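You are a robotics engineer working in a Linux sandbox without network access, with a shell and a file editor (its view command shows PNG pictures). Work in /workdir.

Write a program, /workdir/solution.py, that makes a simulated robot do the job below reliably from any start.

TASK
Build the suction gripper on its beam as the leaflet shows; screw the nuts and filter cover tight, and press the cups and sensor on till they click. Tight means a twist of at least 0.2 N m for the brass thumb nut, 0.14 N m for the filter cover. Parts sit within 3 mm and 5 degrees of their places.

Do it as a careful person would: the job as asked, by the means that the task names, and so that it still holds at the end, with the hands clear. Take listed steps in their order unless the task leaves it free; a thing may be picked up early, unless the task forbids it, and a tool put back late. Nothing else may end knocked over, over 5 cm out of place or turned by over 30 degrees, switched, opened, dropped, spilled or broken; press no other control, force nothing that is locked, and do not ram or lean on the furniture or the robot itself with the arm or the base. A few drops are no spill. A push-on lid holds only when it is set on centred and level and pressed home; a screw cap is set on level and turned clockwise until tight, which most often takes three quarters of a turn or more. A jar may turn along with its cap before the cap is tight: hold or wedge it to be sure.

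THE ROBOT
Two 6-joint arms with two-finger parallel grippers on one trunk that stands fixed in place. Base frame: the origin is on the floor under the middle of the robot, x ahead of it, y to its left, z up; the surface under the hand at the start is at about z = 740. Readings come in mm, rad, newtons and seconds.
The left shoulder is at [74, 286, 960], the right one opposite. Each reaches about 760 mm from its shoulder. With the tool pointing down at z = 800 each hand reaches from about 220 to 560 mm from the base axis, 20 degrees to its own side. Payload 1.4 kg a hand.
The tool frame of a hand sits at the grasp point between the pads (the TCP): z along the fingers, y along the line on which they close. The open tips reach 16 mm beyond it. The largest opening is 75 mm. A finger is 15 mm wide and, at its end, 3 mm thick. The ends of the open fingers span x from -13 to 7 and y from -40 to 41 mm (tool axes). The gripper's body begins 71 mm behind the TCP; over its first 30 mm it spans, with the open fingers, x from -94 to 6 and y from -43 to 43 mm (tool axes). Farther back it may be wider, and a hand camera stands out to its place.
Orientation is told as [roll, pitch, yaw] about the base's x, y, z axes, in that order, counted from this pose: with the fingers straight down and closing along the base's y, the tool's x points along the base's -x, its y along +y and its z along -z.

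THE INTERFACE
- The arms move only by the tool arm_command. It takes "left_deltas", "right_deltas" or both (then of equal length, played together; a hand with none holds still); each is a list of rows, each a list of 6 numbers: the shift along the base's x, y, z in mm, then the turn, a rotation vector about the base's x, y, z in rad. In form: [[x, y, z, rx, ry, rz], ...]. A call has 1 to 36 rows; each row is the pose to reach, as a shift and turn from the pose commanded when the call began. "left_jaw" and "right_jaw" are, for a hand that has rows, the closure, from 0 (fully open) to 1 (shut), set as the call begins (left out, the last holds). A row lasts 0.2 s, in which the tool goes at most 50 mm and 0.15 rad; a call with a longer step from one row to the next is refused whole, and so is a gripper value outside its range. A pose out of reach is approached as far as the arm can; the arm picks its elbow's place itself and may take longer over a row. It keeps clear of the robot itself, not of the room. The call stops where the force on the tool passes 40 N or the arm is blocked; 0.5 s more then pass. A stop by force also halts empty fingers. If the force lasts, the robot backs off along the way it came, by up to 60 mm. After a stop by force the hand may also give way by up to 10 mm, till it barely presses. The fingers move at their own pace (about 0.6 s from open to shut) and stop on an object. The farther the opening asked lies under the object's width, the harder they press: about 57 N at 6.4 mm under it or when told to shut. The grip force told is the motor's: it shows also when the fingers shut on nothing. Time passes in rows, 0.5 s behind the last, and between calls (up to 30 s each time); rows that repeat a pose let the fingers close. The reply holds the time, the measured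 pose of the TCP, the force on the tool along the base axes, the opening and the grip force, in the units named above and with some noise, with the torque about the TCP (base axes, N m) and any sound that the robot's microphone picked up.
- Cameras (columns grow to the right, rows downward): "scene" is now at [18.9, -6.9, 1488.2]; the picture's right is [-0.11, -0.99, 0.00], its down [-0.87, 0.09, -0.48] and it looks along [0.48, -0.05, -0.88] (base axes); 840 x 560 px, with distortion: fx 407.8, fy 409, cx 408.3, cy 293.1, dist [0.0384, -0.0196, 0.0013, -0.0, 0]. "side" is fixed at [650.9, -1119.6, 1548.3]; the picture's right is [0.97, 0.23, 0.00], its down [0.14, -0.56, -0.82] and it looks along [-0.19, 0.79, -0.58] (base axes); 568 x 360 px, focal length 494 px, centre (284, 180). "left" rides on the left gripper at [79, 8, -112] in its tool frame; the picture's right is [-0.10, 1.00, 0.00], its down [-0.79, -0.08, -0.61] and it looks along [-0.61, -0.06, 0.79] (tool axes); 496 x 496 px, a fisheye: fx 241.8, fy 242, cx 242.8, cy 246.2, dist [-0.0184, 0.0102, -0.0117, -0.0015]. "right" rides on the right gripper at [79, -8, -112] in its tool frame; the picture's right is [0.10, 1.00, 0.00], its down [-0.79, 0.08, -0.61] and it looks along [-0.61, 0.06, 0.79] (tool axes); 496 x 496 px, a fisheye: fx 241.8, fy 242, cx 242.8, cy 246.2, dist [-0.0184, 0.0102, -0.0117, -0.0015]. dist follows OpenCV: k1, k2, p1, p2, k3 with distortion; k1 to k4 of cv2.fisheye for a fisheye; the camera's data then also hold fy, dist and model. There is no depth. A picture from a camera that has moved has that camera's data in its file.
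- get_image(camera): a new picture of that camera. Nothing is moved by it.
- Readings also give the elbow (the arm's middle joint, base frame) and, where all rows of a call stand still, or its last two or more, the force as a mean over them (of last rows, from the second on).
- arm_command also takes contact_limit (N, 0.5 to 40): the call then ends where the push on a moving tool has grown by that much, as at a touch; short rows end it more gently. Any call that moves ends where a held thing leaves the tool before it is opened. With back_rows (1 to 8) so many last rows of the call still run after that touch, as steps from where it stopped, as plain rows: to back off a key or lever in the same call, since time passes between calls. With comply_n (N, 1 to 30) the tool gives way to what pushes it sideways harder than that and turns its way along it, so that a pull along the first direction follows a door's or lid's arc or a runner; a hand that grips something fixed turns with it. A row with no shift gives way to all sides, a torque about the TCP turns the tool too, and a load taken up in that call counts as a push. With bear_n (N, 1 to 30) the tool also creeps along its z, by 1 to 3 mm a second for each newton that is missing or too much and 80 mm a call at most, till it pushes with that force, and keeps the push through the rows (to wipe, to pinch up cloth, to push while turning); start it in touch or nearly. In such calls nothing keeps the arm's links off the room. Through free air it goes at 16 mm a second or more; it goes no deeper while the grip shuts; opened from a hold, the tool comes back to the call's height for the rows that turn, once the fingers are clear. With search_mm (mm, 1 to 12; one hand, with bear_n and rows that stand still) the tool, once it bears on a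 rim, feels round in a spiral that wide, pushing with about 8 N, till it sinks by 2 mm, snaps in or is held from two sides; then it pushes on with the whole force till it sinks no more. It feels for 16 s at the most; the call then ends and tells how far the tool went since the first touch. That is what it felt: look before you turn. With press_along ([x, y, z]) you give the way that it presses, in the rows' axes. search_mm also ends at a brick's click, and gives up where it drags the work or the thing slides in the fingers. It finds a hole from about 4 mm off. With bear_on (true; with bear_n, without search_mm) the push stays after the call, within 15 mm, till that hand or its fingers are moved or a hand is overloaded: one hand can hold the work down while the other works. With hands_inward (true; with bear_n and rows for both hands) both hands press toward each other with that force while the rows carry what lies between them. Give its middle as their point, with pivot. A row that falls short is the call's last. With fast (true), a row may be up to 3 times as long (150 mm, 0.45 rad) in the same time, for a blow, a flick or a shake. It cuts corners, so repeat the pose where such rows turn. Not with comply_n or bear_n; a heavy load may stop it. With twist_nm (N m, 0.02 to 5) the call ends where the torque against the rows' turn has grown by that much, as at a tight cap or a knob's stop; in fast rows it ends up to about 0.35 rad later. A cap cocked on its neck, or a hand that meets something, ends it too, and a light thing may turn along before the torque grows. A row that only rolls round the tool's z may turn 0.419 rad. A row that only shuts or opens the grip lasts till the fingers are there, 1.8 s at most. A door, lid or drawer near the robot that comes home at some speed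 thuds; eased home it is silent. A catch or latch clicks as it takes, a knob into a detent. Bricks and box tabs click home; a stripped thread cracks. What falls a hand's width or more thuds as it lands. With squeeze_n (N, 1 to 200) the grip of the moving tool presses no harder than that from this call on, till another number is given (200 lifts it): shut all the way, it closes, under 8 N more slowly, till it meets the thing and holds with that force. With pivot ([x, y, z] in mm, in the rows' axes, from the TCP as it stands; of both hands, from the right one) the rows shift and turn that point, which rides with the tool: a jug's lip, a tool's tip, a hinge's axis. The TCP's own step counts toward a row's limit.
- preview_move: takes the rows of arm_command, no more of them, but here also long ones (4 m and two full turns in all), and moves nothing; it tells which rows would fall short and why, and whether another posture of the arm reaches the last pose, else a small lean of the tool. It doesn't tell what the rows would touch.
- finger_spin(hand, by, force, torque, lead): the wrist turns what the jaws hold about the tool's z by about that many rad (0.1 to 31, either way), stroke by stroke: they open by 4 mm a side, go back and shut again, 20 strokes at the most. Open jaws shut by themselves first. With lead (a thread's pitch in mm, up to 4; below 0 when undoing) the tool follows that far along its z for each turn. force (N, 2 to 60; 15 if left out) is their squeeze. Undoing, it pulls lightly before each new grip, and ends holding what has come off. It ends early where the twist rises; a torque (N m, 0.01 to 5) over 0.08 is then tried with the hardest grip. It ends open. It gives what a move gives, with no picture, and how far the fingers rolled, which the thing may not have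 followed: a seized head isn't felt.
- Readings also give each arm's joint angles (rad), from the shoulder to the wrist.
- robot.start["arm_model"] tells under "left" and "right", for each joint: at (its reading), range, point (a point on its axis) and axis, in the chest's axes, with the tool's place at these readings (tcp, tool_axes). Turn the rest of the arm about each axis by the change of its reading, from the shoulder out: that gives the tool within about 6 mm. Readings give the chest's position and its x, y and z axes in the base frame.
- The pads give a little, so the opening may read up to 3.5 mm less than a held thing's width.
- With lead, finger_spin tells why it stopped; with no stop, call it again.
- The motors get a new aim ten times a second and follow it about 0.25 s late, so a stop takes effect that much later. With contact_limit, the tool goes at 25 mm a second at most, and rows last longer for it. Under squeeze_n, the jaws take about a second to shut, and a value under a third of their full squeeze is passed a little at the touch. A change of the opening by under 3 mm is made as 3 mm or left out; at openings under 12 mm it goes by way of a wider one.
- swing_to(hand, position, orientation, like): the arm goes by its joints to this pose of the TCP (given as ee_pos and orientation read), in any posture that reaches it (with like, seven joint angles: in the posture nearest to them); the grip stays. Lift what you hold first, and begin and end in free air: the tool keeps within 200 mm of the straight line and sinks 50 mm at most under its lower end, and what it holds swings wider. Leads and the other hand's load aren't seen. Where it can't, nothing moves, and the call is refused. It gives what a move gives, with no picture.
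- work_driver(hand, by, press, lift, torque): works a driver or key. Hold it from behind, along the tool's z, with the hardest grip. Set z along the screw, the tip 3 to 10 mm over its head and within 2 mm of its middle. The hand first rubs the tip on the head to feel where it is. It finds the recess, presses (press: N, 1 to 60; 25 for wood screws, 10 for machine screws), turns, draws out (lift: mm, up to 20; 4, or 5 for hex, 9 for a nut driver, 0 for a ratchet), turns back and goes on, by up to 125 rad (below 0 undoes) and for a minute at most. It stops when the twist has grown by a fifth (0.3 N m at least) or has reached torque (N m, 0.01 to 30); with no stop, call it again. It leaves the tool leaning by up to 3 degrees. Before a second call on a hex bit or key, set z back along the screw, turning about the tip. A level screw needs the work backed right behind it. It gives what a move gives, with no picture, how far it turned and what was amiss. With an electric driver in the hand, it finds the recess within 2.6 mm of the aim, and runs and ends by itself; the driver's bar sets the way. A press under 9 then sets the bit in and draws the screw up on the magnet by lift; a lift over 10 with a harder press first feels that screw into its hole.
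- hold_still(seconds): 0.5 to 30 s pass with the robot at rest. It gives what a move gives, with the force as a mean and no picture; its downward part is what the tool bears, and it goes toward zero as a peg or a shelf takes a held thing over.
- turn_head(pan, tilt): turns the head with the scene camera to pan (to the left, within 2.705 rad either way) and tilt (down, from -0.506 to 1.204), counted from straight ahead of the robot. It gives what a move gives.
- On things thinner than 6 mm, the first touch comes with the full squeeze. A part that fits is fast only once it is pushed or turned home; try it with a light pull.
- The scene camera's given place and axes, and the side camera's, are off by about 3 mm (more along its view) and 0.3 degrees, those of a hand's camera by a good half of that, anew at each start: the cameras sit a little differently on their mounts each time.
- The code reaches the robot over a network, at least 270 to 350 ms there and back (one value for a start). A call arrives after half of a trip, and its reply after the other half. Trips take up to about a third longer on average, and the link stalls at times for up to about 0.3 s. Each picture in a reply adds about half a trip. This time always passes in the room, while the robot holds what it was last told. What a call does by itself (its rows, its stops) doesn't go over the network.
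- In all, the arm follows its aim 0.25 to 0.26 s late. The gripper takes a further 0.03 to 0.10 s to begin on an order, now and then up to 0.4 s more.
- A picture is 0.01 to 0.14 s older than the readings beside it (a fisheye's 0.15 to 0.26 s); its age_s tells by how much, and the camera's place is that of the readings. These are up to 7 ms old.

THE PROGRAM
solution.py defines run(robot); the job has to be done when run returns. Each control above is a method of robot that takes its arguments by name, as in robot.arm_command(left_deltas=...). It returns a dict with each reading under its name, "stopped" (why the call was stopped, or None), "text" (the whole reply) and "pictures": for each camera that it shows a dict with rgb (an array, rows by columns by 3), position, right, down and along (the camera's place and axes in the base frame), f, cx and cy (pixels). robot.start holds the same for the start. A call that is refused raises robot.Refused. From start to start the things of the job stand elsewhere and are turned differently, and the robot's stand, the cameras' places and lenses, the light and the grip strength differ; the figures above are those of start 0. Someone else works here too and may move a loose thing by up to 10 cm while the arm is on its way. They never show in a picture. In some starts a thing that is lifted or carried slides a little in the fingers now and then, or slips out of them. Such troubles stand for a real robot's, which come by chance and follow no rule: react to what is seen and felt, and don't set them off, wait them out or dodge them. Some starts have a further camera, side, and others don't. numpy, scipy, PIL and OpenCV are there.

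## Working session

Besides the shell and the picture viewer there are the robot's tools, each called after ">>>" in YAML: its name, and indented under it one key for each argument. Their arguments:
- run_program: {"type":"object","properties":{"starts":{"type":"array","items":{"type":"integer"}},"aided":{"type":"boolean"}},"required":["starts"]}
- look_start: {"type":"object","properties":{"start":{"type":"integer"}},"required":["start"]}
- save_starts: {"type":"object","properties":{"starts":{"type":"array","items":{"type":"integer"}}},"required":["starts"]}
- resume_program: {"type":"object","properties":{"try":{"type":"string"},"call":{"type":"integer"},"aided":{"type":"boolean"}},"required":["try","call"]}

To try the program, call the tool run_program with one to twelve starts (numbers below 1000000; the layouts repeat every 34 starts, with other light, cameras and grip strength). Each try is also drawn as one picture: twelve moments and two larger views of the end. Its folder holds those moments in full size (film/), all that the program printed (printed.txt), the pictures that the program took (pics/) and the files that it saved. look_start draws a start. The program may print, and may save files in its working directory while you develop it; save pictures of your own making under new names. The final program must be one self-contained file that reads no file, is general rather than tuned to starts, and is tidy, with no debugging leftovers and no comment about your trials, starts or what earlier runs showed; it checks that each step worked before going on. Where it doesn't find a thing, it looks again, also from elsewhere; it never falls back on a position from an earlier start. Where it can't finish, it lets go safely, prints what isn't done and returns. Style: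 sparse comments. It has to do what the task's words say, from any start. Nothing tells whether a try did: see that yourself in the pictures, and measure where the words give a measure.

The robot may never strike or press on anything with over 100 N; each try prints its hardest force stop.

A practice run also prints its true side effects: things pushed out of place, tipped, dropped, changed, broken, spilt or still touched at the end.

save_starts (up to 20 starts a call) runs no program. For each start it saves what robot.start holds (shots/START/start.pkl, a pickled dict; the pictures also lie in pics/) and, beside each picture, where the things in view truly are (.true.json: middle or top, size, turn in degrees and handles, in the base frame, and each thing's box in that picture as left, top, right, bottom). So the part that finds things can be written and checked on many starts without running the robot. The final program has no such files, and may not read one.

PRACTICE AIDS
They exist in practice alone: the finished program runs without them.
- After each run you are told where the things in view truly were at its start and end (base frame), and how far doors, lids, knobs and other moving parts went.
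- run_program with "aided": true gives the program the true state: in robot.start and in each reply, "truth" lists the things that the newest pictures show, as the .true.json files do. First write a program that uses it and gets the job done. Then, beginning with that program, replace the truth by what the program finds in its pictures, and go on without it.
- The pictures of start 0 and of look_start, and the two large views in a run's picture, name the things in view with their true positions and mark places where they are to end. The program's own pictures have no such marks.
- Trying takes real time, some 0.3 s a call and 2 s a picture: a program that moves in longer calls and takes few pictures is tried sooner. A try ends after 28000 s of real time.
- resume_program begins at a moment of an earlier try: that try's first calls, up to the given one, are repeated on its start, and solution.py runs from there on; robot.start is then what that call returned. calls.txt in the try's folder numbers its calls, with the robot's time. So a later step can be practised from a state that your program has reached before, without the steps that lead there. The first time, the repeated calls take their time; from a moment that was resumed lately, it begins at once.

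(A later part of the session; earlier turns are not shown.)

```bash
cd /workdir; awk '($1>=524 && $1<=625)' runs/048_start78/log.txt | grep -v " look \|search" | cut -c1-260
```

```text
 524 1343.0   tighten [ 24.   -21.33] 0.51 [ 3.85  0.53 -3.01] 23.2
 525 1344.6   tighten [ 28.   -24.91] 0.59 [ 1.56 -0.96 -4.82] 23.2
 529 1349.7   measure nut 0.57 105 [-0.33  0.42  0.18  1.23  0.    0.  ]
 529 1349.7 checkpoint cpu 36
 529 1349.7 =====   4.1 nut       at [204. 106.] tilt 0 right h((0, 0, 13), None, 0) o42 pick(150,45) -> SEAT [ 450. -164.] (22,45)
 532 1359.5   refit nut 0.35 108 [-8.2   5.33  1.08  0.    0.   -0.  ] [204.11 106.44 747.  ]
 532 1359.5    absent? nut [204.11 106.44 747.  ] 0.35 108.9 0.97
 532 1359.5   flipped? 0.12 137
 532 1359.5 TROUBLE Moved('no room for the fingers at the nut') 
 534 1363.7 checkpoint cpu 36
 534 1363.7 =====   5.2 nut       at [196. 112.] tilt 0 right h((0, 0, 13), None, 0) o42 pick(150,50) -> SEAT [ 450. -164.] (22,50)
 537 1369.7    ! right hand out of reach, approached as far as the arm can=row 3 (row 3: the arm would meet the robot's body; short by 16.0 mm and 0.017 rad)
 537 1369.7 TROUBLE Trouble('the right arm fell short') 
 540 1374.6 checkpoint cpu 36
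 540 1374.6 =====   9.2 nut       at [196. 112.] tilt 0 right h((0, 0, 13), None, 0) o42 pick(150,50) -> SEAT [ 450. -164.] (22,50)
 541 1377.9   aim lost [-13.47  15.27  20.32 -66.72   1.98  -2.69] [ 1. -0.  0.  1. -0.  1.] [-1.4  0.  -0.3]
 544 1382.7   refit nut 0.35 109 [-0.84 -0.18  0.75  0.    0.    0.  ] [195.91 111.77 748.08]
 544 1382.7    absent? nut [195.91 111.77 748.08] 0.35 109.43 0.97
 544 1382.7   flipped? 0.11 139
 545 1384.3    ! right hand out of reach, approached as far as the arm can=row 1 (row 1: the arm would meet the robot's body; short by 11.0 mm and 0.017 rad)
 545 1384.3 TROUBLE Trouble('the right arm fell short') 
 548 1389.5 checkpoint cpu 37
 548 1389.5 =====  10.6 nut       at [195. 112.] tilt 0 left h((0, 0, 13), None, 0) o42 pick(-38,-30) -> [305. 100.] (-90,-30)
 551 1403.3    ! left hand out of reach, approached as far as the arm can=row 2 (row 2: the arm would meet the robot's body; short by 9.0 mm and 0.0 rad)
 551 1403.3 TROUBLE Trouble('the left arm fell short') 
 554 1408.5 checkpoint cpu 39
 554 1408.5 =====  12.3 nut       at [195. 112.] tilt 0 left h((0, 0, 13), None, 0) o42 pick(15,-35) -> [305. 100.] (-90,-35)
 556 1415.0    ! left hand out of reach, approached as far as the arm can=row 3 (row 3: the arm would meet the robot's body; short by 3.0 mm and 0.0 rad)
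 556 1415.0 TROUBLE Trouble('the left arm fell short') 
 559 1420.3 checkpoint cpu 40
 559 1420.3 =====  12.8 nut       at [195. 112.] tilt 0 right h((0, 0, 13), None, 0) o42 pick(165,45) -> SEAT [ 450. -164.] (22,45)
 564 1437.3   refit nut 0.39 109 [-0.01 -1.47 -0.05 -0.    0.   -0.  ] [195.07 111.59 748.83]
 564 1437.3    absent? nut [195.07 111.59 748.83] 0.39 109.49 0.97
 564 1437.3   flipped? 0.13 134
 565 1439.0    ! right hand out of reach, approached as far as the arm can=row 2 (row 2: the arm would meet the robot's body; short by 9.0 mm and 0.017 rad)
 565 1439.0 TROUBLE Trouble('the right arm fell short') 
 566 1440.0    ! right hand out of reach, approached as far as the arm can=row 1 (row 1: the arm would meet the robot's body; short by 7.0 mm and 0.017 rad)
 566 1440.0 TROUBLE Trouble('the right arm fell short') 
 568 1443.6 checkpoint cpu 41
 568 1443.6 =====  12.9 nut       at [195. 110.] tilt 0 left h((0, 0, 13), None, 4.5) o34 pick(-128,55) -> SEAT [ 450. -164.] (-52,55)
 569 1446.1    ! right hand out of reach, approached as far as the arm can=row 2 (row 2: the arm would meet the robot's body; short by 4.0 mm and 0.0 rad)
 569 1446.1 TROUBLE Trouble('the right arm fell short') 
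 572 1451.5 checkpoint cpu 43
 572 1451.5 =====  13.5 nut       at [195. 110.] tilt 0 right h((0, 0, 13), None, 0) o42 pick(-7,-35) -> [292. -12.] (105,-35)
 573 1459.8    ! right hand out of reach, approached as far as the arm can=row 31 (row 31: joint 4 at its end (1 is at the shoulder); short by 7.0 mm and 0.035 rad)
 573 1459.8 TROUBLE Trouble('the right arm fell short') 
 575 1463.9 checkpoint cpu 44
 575 1463.9 =====  14.9 nut       at [195. 110.] tilt 0 left h((0, 0, 13), None, 0) o34 pick(-52,-30) -> [305. 100.] (-90,-30)
 576 1471.7   aim lost [-187.7   111.27   13.35   20.06  -80.44 -145.84] [-1. -1.  1.  1.  1.  1.] [-0.4 -0.5 -0.6]
 579 1479.8    ! left hand out of reach, approached as far as the arm can=row 2 (row 2: the arm would meet the robot's body; short by 7.0 mm and 0.0 rad)
 579 1479.8 TROUBLE Trouble('the left arm fell short') 
 582 1485.2 checkpoint cpu 45
 582 1485.2 =====  15.6 nut       at [195. 110.] tilt 0 right h((0, 0, 13), None, 0) o34 pick(135,55) -> SEAT [ 450. -164.] (15,55)
 585 1499.6    ! right hand out of reach, approached as far as the arm can=row 3 (row 3: the arm would meet the robot's body; short by 15.0 mm and 0.017 rad)
 585 1499.6 TROUBLE Trouble('the right arm fell short') 
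 588 1504.2 checkpoint cpu 47
 588 1504.2 =====  16.3 nut       at [195. 110.] tilt 0 left h((0, 0, 13), None, 0) o42 pick(22,-35) -> [305. 100.] (-90,-35)
 589 1512.6   aim lost [  2.3  -22.73  48.95 -40.94  -5.44  13.16] [-1. -1. -1.  1.  1.  1.] [-0.9  1.4 -0.6]
 592 1519.8    ! left hand out of reach, approached as far as the arm can=row 3 (row 3: the arm would meet the robot's body; short by 17.0 mm and 0.0 rad)
 592 1519.8 TROUBLE Trouble('the left arm fell short') 
 595 1524.5 checkpoint cpu 48
 595 1524.5 =====  16.9 nut       at [195. 110.] tilt 0 left h((0, 0, 13), None, 4.5) o34 pick(-128,55) -> SEAT [ 450. -164.] (-52,55)
 598 1536.1    ! left hand out of reach, approached as far as the arm can=row 2 (row 2: the arm would meet the robot's body; short by 13.0 mm and 0.017 rad)
 598 1536.1 TROUBLE Trouble('the left arm fell short') 
 601 1540.9 checkpoint cpu 50
 601 1540.9 =====  17.2 nut       at [195. 110.] tilt 0 right h((0, 0, 13), None, 0) o42 pick(-30,-35) -> [292. -12.] (105,-35)
 605 1557.5   refit nut 0.59 74 [ 6.05 -0.26  0.27  0.    0.   -0.  ] [195.06 110.12 748.77]
 607 1562.4   refit nut 0.86 74 [ 0.28  0.01  0.65  0.    0.   -0.  ] [201.11 109.86 749.04]
 612 1570.5 at grasp [-0.11 -0.22  0.16  0.01 -0.14 -0.18]
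 613 1572.5 closed 24.7 26.6 [([194.0, 105.0, 747.0], 1, 18.0, [740.0, 754.0])]
 616 1582.9   held nut 0.1 55 [-0.3   0.42 -0.03 -0.07 -0.06 -0.  ] 24.5 range 0.0 -0.0
 616 1582.9   slid? 0.95 60 [-0.61  2.72  0.83 -5.23 -1.46 -0.01]
 619 1589.5 put 741.81 [-0.1 -1.6  4.2]
 623 1595.1   refit nut 0.64 74 [-1.1   2.27  0.04 -0.   -0.   -0.  ] [292.16 -12.85 747.  ]
 623 1595.1 checkpoint cpu 54
 623 1595.1 =====   0.1 nut       at [291. -11.] tilt 0 right h((0, 0, 13), None, 0) o42 pick(52,20) -> SEAT [ 450. -164.] (22,20)
 625 1600.4   refit nut 0.66 106 [ 0.44  1.18  0.1  -0.   -0.    0.  ] [291.06 -10.58 747.04]
```

```bash
cd /workdir && df -h . | tail -1 && wc -l src/*.py && sed -n 1,420p src/60_job.py
```

```text
/dev/vda        252G   35G   47G  43% /
   190 src/00_geom.py
   415 src/10_vision.py
   116 src/20_models.py
   434 src/30_arm.py
   302 src/40_world.py
   402 src/50_plan.py
   844 src/60_job.py
  2703 total


# ---------------------------------------------------------------- the job

SQUEEZE = {"cross arm": 200, "nut": 30, "cup": 200, "filter": 15, "cover": 25, "sensor": 45}
CUP_HOLD = 20.5     # opening that holds a cup without closing its bore
# Height over the seat on top of the pin, the drop that tells it has entered, and the push, turns and draw to feel with.
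Feel = namedtuple("Feel", "rise drop force angles draw")
FEEL = {
    "cross arm": Feel(STUD_TOP - BEAM_TOP, 5.0, 3, (0.2, -0.2, 0.1, 0), 2.5),
    "nut": Feel(12.5, 3.0, 3, (0.2, -0.15, 0.2, 0), 3.5),
    "cup": Feel(NIPPLE_TOP - NIPPLE_FOOT, 2.6, 0, (), 0),
    "filter": Feel(FILTER_PIN - FILTER_SEAT, 2.5, 3, (0.15, -0.15, 0), 2.0),
    "cover": Feel(FILTER_SEAT - COVER_SEAT, -1.5, 3, (0.2, -0.2, 0), 1.0),
    "sensor": Feel(SENSOR_PIN - BEAM_TOP, 3.0, 3, (0.07, -0.07, 0.04, 0), 2.0),
}
# How far a hole may be from where it is seen, and how far off it still takes its pin: along and across the heading.
CAPTURE = {"cup": ((1.0, 0.35), (1.0, 0.45)), "sensor": ((1.3, 0.5), (1.3, 0.7))}
LOOSE_HEIGHT = {"cross arm": 2, "nut": 9, "cup": 6.5, "filter": 2.5, "cover": 9, "sensor": 4.5}   # when just set on
TIGHT = {"nut": 0.2, "cover": 0.14}


class Search:
    """Where a hole may lie from where it is seen, along and across the hand's heading; each miss narrows it."""

    STEP = 0.125
    OFFSETS = np.stack(np.meshgrid(np.arange(-5, 5.1, STEP), np.arange(-3, 3.1, STEP), indexing="ij"), -1)

    def __init__(self, middle, spread, reach):
        self.odds, self.reach = (1 + norm((self.OFFSETS - middle) / spread, axis=-1)**2 / 4)**-3, reach

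    def aim(self):
        return self.OFFSETS[lowest_index(-gaussian_filter(self.odds, 0.7 * np.array(self.reach) / self.STEP))]

    def miss(self, offset, side):
        """Notes a miss, and on which side along the heading the hole was felt to be, if on any."""
        self.odds *= 1 - 0.8 * np.exp(-norm((self.OFFSETS - offset) / self.reach, axis=-1)**4)
        self.odds *= 1 + 0.85 * side * np.tanh((self.OFFSETS[..., 0] - offset[0]) / 0.5 - side)


class Job:
    def __init__(self, robot):
        self.robot, self.arms, self.world = robot, [Arm(robot, name) for name in SIDE], None
        self.unparked, self.active = list(self.arms), None
        self.held = self.hold = self.hold_doubt = self.range_doubt = self.handle = None
        self.bias, self.sought, self.last_seen, self.attempt = {}, 0, None, None

    # ---- moving

    def park(self, arm):
        target = tool_pose(PARK * [1, -SIDE[arm.name], 1], 0, 0.1)
        if self.world is None:
            arm.glide(target)
        else:
            self.fly(arm, target)
        self.unparked.remove(arm)

    def travel(self, arm, target, opening=None):
        for other in [other for other in self.unparked if other is not arm]:
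            self.park(other)
        self.unparked, self.active = [arm], arm
        self.fly(arm, target, opening)

    def approach(self, arm, point, heading, lean):
        """Notes what is being tried, so that another way is preferred if it fails."""
        self.attempt = arm, (point, heading, lean)

    def fly(self, arm, target, opening=None):
        """Lifts the hand, swings it over whatever lies between and lowers it to the target."""
        start, centre, relief = arm.tool, shoulder(arm.name), Relief(self.world)
        cloud = hand_cloud(arm.name, round(max(arm.opening, opening or 0)))
        if self.held:
            load = apply(self.hold, self.held.shape.edges(UP)[0])
            cloud = np.vstack([cloud, load - 0.15 * np.outer(norm(load - GRIP, axis=1), start[2, :3])])     # it may droop
        a, b = (bearing(T[:3, 3] - centre) for T in (start, target))
        A, B, step = turned(start, -a, centre), turned(target, -b, centre), gap(start, target)
        turn = yaw_of(B) - yaw_of(A)
        shares = np.linspace(0, 1, int(max(norm(step[:3]) / 25, norm(step[3:]) / 0.1, abs(turn) / 0.1)) + 2)
        path = np.array([self.reachable(arm, turned(blend(A, B, t, turn), a + t * (b - a), centre), cloud) for t in shares])
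        need = maximum_filter1d(path[:, 2, 3] + 16 - relief.headroom(path, cloud), 5)
        need = np.minimum(np.maximum.accumulate(need), np.maximum.accumulate(need[::-1])[::-1])
        path = [self.reachable(arm, raised(T, max(z - T[2, 3], 0)), cloud) for T, z in zip(path, need)]
        if path[0][2, 3] > start[2, 3] + 8:
            arm.glide(raised(start, min(25, path[0][2, 3] - start[2, 3])), path[0], speed=110, free=False)
        if path[-1][2, 3] > target[2, 3] + 8:
            arm.glide(*path[1:], opening=opening)
            arm.glide(target, speed=110)
        else:
            arm.glide(*path[1:-1], target, opening=opening)

    def reachable(self, arm, T, cloud):
        """The pose, moved off the wall and toward or from the shoulder as far as it has to be."""
        T = shifted(T, [0, min(self.world.wall - 12 - apply(T, cloud)[:, 1].max(), 0), 0])
        way = unit((T[:3, 3] - shoulder(arm.name)) * [1, 1, 0])
        shifts = np.arange(0, 150, 3).repeat(2) * np.tile([-1, 1], 50)
        poses = shifted(np.tile(T, (len(shifts), 1, 1)), np.outer(shifts, way))
        return poses[np.minimum(arm.slack(poses), 0.12).argmax()]

    def rise(self, arm, height):
        cloud, start = hand_cloud(arm.name, round(arm.opening)), arm.tool
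        arm.glide(raised(start, height / 2), self.reachable(arm, raised(start, height), cloud), speed=60, free=False)
        if height > 15 and arm.tool[2, 3] < start[2, 3] + 0.35 * height:
            raise Trouble(f"the {arm.name} hand is held down")

    # ---- looking

    def follow(self):
        if self.held:
            self.held.T = self.active.tool @ self.hold

    def look(self, arm):
        view = arm.picture()
        view.balance(self.world.beam.p)
        self.follow()
        C0 = view.C
        marks = self.world.marks
        view.score = arm.calibrate(view, marks, self.world.bodies(*marks) + [self.held] * bool(self.held))
        note('look', arm.name, view.score, deg(gap(C0, view.C)))
        self.follow()
        return view

    def find_beam(self):
        score, beam = find_beam(View(self.robot.start["pictures"]["scene"]))
        for pan in (0.0, -0.3, 0.3):
            if score > 0.45:
                break
            for arm in list(self.unparked):
                self.park(arm)
            self.robot.turn_head(pan=pan, tilt=1.0)
            score, beam = find_beam(View(self.robot.get_image(camera="scene")["pictures"]["scene"]))
        note('beam', score, beam and beam.p)
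        if score < 0.35:
            raise Trouble("the beam was not found")
        return beam

    def survey(self, shift=0.0):
        """Pictures of the whole table from both hands."""
        views, beam = [], self.world.beam.p
        for arm in sorted(self.arms, key=lambda arm: arm not in self.unparked):
            side = -SIDE[arm.name]
            stations = [(-150, 170, 960, -0.2, 5), (-190, 310, 940, 0, -8), (-190, 80, 940, -0.3, -8), (-50, 170, 900, -0.9, 25),
                        (-40, 170, 900, 0.6, 25), (10, 310, 920, 0, 12), (0, 90, 910, -0.4, 15)]
            for x, y, z, heading, lean in stations:
                poses = [tool_pose((beam[0] + x, beam[1] + side * y, z), side * (heading + shift), rad(more))
                         for more in range(lean, 50, 3)]
                self.travel(arm, next((T for T in poses if arm.slack(T) > 0.3), max(poses, key=arm.slack)), 75)
                view = self.look(arm)
                snap('survey', view, [self.world.beam])
                view = view if view.score else self.look(arm)
                if view.score:
                    views.append(view)
        if len(views) < 4:
            raise Trouble("the hands' cameras do not find the beam")
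        return views

    def begin(self):
        beam = self.find_beam()
        for arm in self.arms:
            score, seat = arm.seat_camera(View(self.robot.start["pictures"][arm.name]))
            note('seat', arm.name, score)
            arm.seat = seat if score > 0.35 else arm.seat
        if self.arms[0] in self.unparked:
            self.park(self.arms[0])
        self.world = World(beam)
        views = self.survey()
        self.world.map_table(views)
        self.world.search(views)

    def inspect(self, point):
        """Close pictures of a place from three sides."""
        relief, views = Relief(self.world), []
        point = np.r_[point[:2], TABLE + 125]
        tables = [(rate(arm, relief, point, HEADINGS, [75]) + 0.5 * (arm is not self.active), arm) for arm in self.arms]
        costs, arm = min(tables, key=lambda table: table[0].min())
        while not np.isfinite(costs.min()) and point[0] > 200:
            point = point - [25, 0, 0]
            costs = rate(arm, relief, point, HEADINGS, [75])
        costs = costs + 2 * lean_cost(LEANS + rad(18))
        for _ in range(3):
            i, k = lowest_index(costs)
            if np.isfinite(costs[i, k]):
                self.travel(arm, grasp_pose(point, HEADINGS[i], LEANS[k]), 75)
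                views.append(self.look(arm))
                snap('inspect', views[-1], self.world.loose + self.world.fitted, self.world.bodies())
            costs = costs + 10 * np.exp(-(wrap(HEADINGS - HEADINGS[i]) / rad(40))**2)[:, None]
        return views

    def find_missing(self, kind):
        """Looks for lost parts: where one was last seen, then all over the table."""
        def lost():
            return sum(map(self.world.missing, NEEDED))

        def lacking():
            return lost() > self.sought or not any(part.kind == kind for part in self.world.loose)

        if lacking() and self.last_seen is not None:
            self.look_closer(self.inspect(self.last_seen))
        for shift in (0.3, -0.3):
            if lacking():
                self.world.search(self.survey(shift))
            for spot in self.world.suspects()[:2]:
                if lacking():
                    self.look_closer(self.inspect(spot))
        for part in [part for part in self.world.loose if not part.inspected and (part.score < 0.35 or not part.upright)]:
            views, part.inspected = self.inspect(part.centre), True
            self.world.loose.remove(part)
            if not any(norm(found.centre - part.centre) < 30 for found in self.look_closer(views)):
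                self.world.loose += [part] * bool(self.world.missing(part.kind))
        self.sought, self.last_seen = lost(), None

    def look_closer(self, views):
        found = self.world.search(views)
        for part in found:
            part.inspected = True
        return found

    def fit_loose(self, arm, view, part):
        """The best fit of a loose part at or near its place."""
        S = np.diag([part.doubt, part.doubt, 0.1] + [1e-4 if part.upright else 0.03] * 2
                    + [1e-4 if part.upright and part.kind in ROUND else 0.03 * part.doubt])**2
        S[:3, :3] += arm.doubt_at(view, part.centre)
        others = self.world.around(part) + [self.held] * bool(self.held)
        fit = view.fit([part], others, S, (6, 4, 3, 2, 2), part.centre)
        S[:2, :2] += 25 * np.eye(2)
        starts = [(slide * part.T[:3, 1], 0.55) for slide in (SLIDES if part.kind == "cross arm" else [0])]
        for shift, needed in starts + [(9 * rz(angle)[:, 0], 0.3) for angle in HEADINGS[::8]]:
            if fit.score < needed:
                wide = view.fit([part], others, S, (14, 10, 6, 4, 3, 2, 2), part.centre, np.r_[shift, 0, 0, 0])
                fit = wide if wide.score > fit.score + 0.12 else fit
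        note('  refit', part.kind, fit.score, int(fit.count), deg(fit.x), part.centre)
        snap('refit', view, [part.moved(fit.D)], others)
        return fit

    def refit(self, arm, view, part):
        """Fits a loose part anew in a view, or gives it up as lost."""
        fit = self.fit_loose(arm, view, part)
        if self.world.absent(view, part, fit) or (fit.score < 0.2 and fit.count > 40 and not part.inspected):
            self.lose(part)
        if fit.score > 0.25 and fit.count > 15:
            part.T, part.doubt = fit.D @ part.T, min(part.doubt, 0.8)
        if self.turn_over(view, part, fit):
            raise Moved(f"the {part.kind} lies the other way up")

    def turn_over(self, view, part, fit):
        """Takes a part to lie end for end if that suits the view far better. Returns whether it does."""
        if part.kind == "sensor" and fit.score > 0.25 and seam(view, part) < -0.04:
            part.T = part.flipped.T
            return True
        if fit.score > 0.5 or part.kind in ("cross arm", "filter", "sensor"):
            return False
        other = part.flipped
        spread = [2, 2, 1.5] + [0.02 if part.upright else 0.1] * 3
        flip = view.fit([other], self.world.around(part), spread, (6, 4, 3, 2, 2), other.centre)
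        note('  flipped?', flip.score, int(flip.count))
        if flip.score < max(fit.score + 0.2, 0.5) or flip.count < 40:
            return False
        part.T = flip.D @ other.T
        return True

    def lose(self, part):
        self.world.loose.remove(part)
        self.last_seen = part.centre
        raise Moved(f"the {part.kind} is not where it was")

    def sight(self, arm, seat=None):
        """Measures how the held part sits in the fingers, and where a cup's pin is. Returns the view."""
        view, part = self.look(arm), self.held
        others, R, across = self.world.around(part), np.kron(np.eye(2), arm.tool[:3, :3]), arm.tool[:3, 1]
        slips = np.array([np.r_[0.7 * UP, 0, 0, 0], np.r_[0.3 * across, 0, 0, 0], np.r_[0, 0, 0, 0.012 * across]])
        S = R @ self.hold_doubt @ R.T + slips.T @ slips + np.diag([0.08] * 3 + [0.003] * 3)**2
        # A cup's size in the picture tells its range poorly, and shows it too far when seen from the side.
        ray = np.r_[unit(part.centre - view.eye), 0, 0, 0] * (part.kind == "cup")
        blur, too_far = self.range_doubt**2 * np.outer(ray, ray), ray * np.interp(-ray[2], [0.36, 0.54, 0.7], [3.3, 2.2, 0.3])
        seen = [Body(IN_HAND[part.kind], part.T)]
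        fit = view.fit(seen, others, S + blur, (5, 3, 3, 2), part.centre)
        note('  held', part.kind, fit.score, int(fit.count), deg(fit.x), arm.opening, 'range', ray @ (fit.x - too_far), ray[2])
        for turns, needed in zip(((0, -0.15, 0.15), (-0.8, -0.45, 0.45, 0.8)), (0.72, 0.6) if part.kind == "cup" else (0.55, 0.3)):
            if fit.score < (needed if fit.count > 80 or part.kind != "cross arm" else 0.2):
                wide = S + np.diag([1.5] * 3 + [0.02] * 3)**2 + (slips.T * [20, 1, (95 * turns[-1])**2]) @ slips
                starts = [np.r_[0, 0, dz, turn * across] for dz in (0, -4, 4) for turn in turns]
                slid = max((view.fit(seen, others, wide + blur, (10, 7, 5, 3, 3, 2), part.centre, x) for x in starts),
                           key=lambda f: f.score)
                note('  slid?', slid.score, int(slid.count), deg(slid.x))
                if slid.score > max(fit.score + 0.12, 0.43 + 0.15 * turns[-1]) and slid.score * slid.count > fit.score * fit.count:
                    fit, S = slid, wide
        snap('held', view, [part.moved(fit.D)], others)
        if not arm.holding and (arm.opening < 4 or self.world.absent(view, part, fit)):
            self.held, self.last_seen = None, part.centre if arm.slip is None else arm.slip
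            raise Moved(f"the {part.kind} is not in the fingers")
        part.score = fit.score
        if fit.score > 0.25:
            W = np.linalg.inv(S + blur)
            part.T = twist(S @ W @ (fit.x - too_far), part.centre) @ part.T
            S = S - S @ (W - W @ np.linalg.solve(fit.info + W, W)) @ S
        flipped = self.turn_over(view, part, fit)
        self.hold, self.hold_doubt, arm.slip = inv(arm.tool) @ part.T, R.T @ S @ R, None
        if flipped:
            raise Moved(f"the {part.kind} is held the other way up")
        if seat is not None and fit.score < 0.15 and fit.count > 40:
            raise Moved(f"the {part.kind} has shifted in the fingers")
        if seat is not None and seat.kind == "cup":
            pin, ray = Body(PIN, pose(None, seat.home[:3, 3])), unit(seat.home[:3, 3] - view.eye)
            pin_fit = max((view.fit([pin], [part], [1.0] * 3 + [1e-4] * 3, (4, 3, 3), start=np.r_[side * across, 0, 0, 0])
                           for side in (0, -1.5, 1.5)), key=lambda f: f.score)
            note('  pin', pin_fit.score, int(pin_fit.count), pin_fit.x[:3] @ rz(yaw_of(arm.tool)))
            if pin_fit.score > 0.55 and pin_fit.count > 8:
                seat.T = shifted(seat.home, pin_fit.x[:3] - ray * (ray @ pin_fit.x[:3]))
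        return view

    def touch(self, arm, error):
        """Corrects the hold from a touch that shows the held part to be so much higher than it was thought."""
        up = np.r_[arm.tool[2, :3], 0, 0, 0]
        gain = self.hold_doubt @ up / (up @ self.hold_doubt @ up + 0.5**2)
        self.hold = twist(gain * error, apply(self.hold, self.held.shape.centre)) @ self.hold
        self.hold_doubt, self.range_doubt = self.hold_doubt - np.outer(gain, up @ self.hold_doubt), 7.0

    def measure(self, arm, seat):
        """Fits a part that was set on its seat. Returns its height over the seat, or None where it isn't there."""
        view, others = self.look(arm), self.world.around(seat)
        spread = [0.6, 0.6, 3, 0.04, 0.04, 1e-4 if seat.kind in ROUND else 0.03]
        if seat.kind == "cross arm":
            spread[3:5] = 0.02, 0.02
        starts = [np.r_[0, 0, dz, 0, 0, 0] for dz in (0, -3, 3)]
        fit = max((view.fit([seat], others, spread, (5, 3, 2, 2), start=x) for x in starts), key=lambda f: f.score)
        snap('measure', view, [seat.moved(fit.D)], others)
        note('  measure', seat.kind, fit.score, int(fit.count), deg(gap(seat.home, fit.D @ seat.T)))
        if self.world.absent(view, seat, fit) or (fit.score < 0.25 and fit.count > 40):
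            return None
        seat.T = fit.D @ seat.T if fit.score > 0.25 else seat.T
        return seat.p[2] - seat.home[2, 3]

    # ---- handling

    def review(self, arm, part):
        """Looks at a part that the hand is about to touch, and at its neighbours."""
        view = self.look(arm)
        self.refit(arm, view, part)
        for gone in self.world.recheck(view, part.centre, part):
            self.last_seen = gone.centre
            raise Moved("a part nearby has been moved")

    def pick(self, move):
        part, arm, handle = move.part, move.hold.arm, move.hold.handle

        def grasp():
            point, headings = closings(part, handle)
            return grasp_pose(point, headings[abs(wrap(headings - move.heading)).argmin()], move.lean, handle.reach, handle.roll)

        def in_sight(height):
            eye = (raised(grasp(), height) @ arm.mount)[:3, 3]
            return np.mean(cast([part] + self.world.around(part), eye, unit(inner - eye))[2] == 0)

        inner = apply(part.T, part.shape.centre + 0.7 * (part.shape.hull - part.shape.centre))
        heights = [h for h in (45, 65, 85, 105) if h == 45 or arm.slack(raised(grasp(), h)) > 0.06]
        over = max(heights, key=lambda h: min(in_sight(h), 0.75))
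        cloud = hand_cloud(arm.name, round(move.hold.opening))
        self.approach(arm, move.hold.point, move.heading, move.lean)
        self.travel(arm, self.reachable(arm, raised(grasp(), over), cloud), move.hold.opening)
        for height in (13, 0):
            before = part.centre
            self.review(arm, part)
            if norm(part.centre - before) > 4 and Relief(self.world, [part]).clearance(grasp()[None], cloud)[0] < 1.5:
                raise Moved(f"no room for the fingers at the {part.kind}")
            lead = [raised(grasp(), min(over - 5, 40))] if norm(part.centre - before) > 3 and height else []
            arm.glide(*lead, raised(grasp(), height), speed=80 if height else 50)
        if arm.settle(grasp(), (1.0, 1.0, 0.8, 0.02), handle.reach) > 5:
            raise Trouble(f"the hand does not get to the {part.kind}")
        note('at grasp', deg(gap(grasp(), arm.tool)))
        soft = part.kind == "cup"
        arm.grip(CUP_HOLD if soft else 0, 6, squeeze_n=SQUEEZE[part.kind])
        for _ in range(3):
            if soft and abs(arm.opening - CUP_HOLD + 0.2) > 0.45:
                arm.grip(CUP_HOLD + 7)
                arm.grip(CUP_HOLD, 5)
        note('closed', arm.opening, arm.reply[arm.name + '_grip_force'], true_of(part))
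        if arm.reply[arm.name + "_grip_force"] > 25 if soft else not handle.width - 4.5 < arm.opening < handle.width + 3:
            arm.grip(move.hold.opening)
            part.doubt = 4.0
            raise Trouble(f"the fingers did not take the {part.kind}")
        self.world.loose.remove(part)
        self.held, self.handle, self.hold = part, handle, self.squared(part, handle, inv(arm.tool) @ part.T)
        self.hold_doubt, self.range_doubt, arm.slip = np.diag([1.4, 0.8, 1.2, 0.02, 0.025, 0.02])**2, 3.0, None

    @staticmethod
    def squared(part, handle, hold):
        """A part's pose in the tool's axes once the fingers have centred it and turned it square."""
        R, point = hold[:3, :3], apply(hold, handle.point)
        if handle.axis is None:
            R = expm(-np.arcsin(R[1, 2]) * unit(np.cross(R[:, 2], [0, 1, 0]))) @ R
            R = R @ rz(np.arctan2(-R[1, 0], R[1, 1])) if part.kind in ROUND else R
        else:
            across = R[:, handle.axis] * np.sign(R[1, handle.axis])
            R = expm(np.cross(across, [0, 1, 0])) @ R
        return pose(R, point * [1, 0, 1] - R @ handle.point)

    def release(self, arm, opening):
        arm.relax()
        self.follow()
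        self.held = None
        arm.grip(opening, 4)

    def put(self, move):
        arm, part = move.hold.arm, self.held

        def goal(height):
            T = grasp_pose(np.r_[move.spot, TABLE], move.end_heading, move.end_lean, self.handle.reach)
            lowest = min(apply(T @ self.hold, part.shape.hull)[:, 2].min(), apply(T, hand_cloud(arm.name, 30))[:, 2].min() - 1)
            return raised(T, TABLE + height - lowest)

        self.approach(arm, move.spot, move.end_heading, move.end_lean)
        self.travel(arm, goal(20))
        self.sight(arm)
        arm.glide(goal(2.5), speed=50)
        arm.settle(goal(2), (3, 3, 1, 0.05), GRIP, 3)
        arm.send(arm.dip_commands(apply(arm.tool, GRIP), 3))
        note('put', apply(arm.tool @ self.hold, part.shape.hull)[:, 2].min(), arm.force)
        self.release(arm, move.hold.opening)
        R = part.T[:3, :3]
        if part.kind in ROUND and abs(R[2, 2]) < 0.7:
            R = rz(bearing(R[:, 2])) @ ry(rad(84 if part.kind == "cup" else 90))
```

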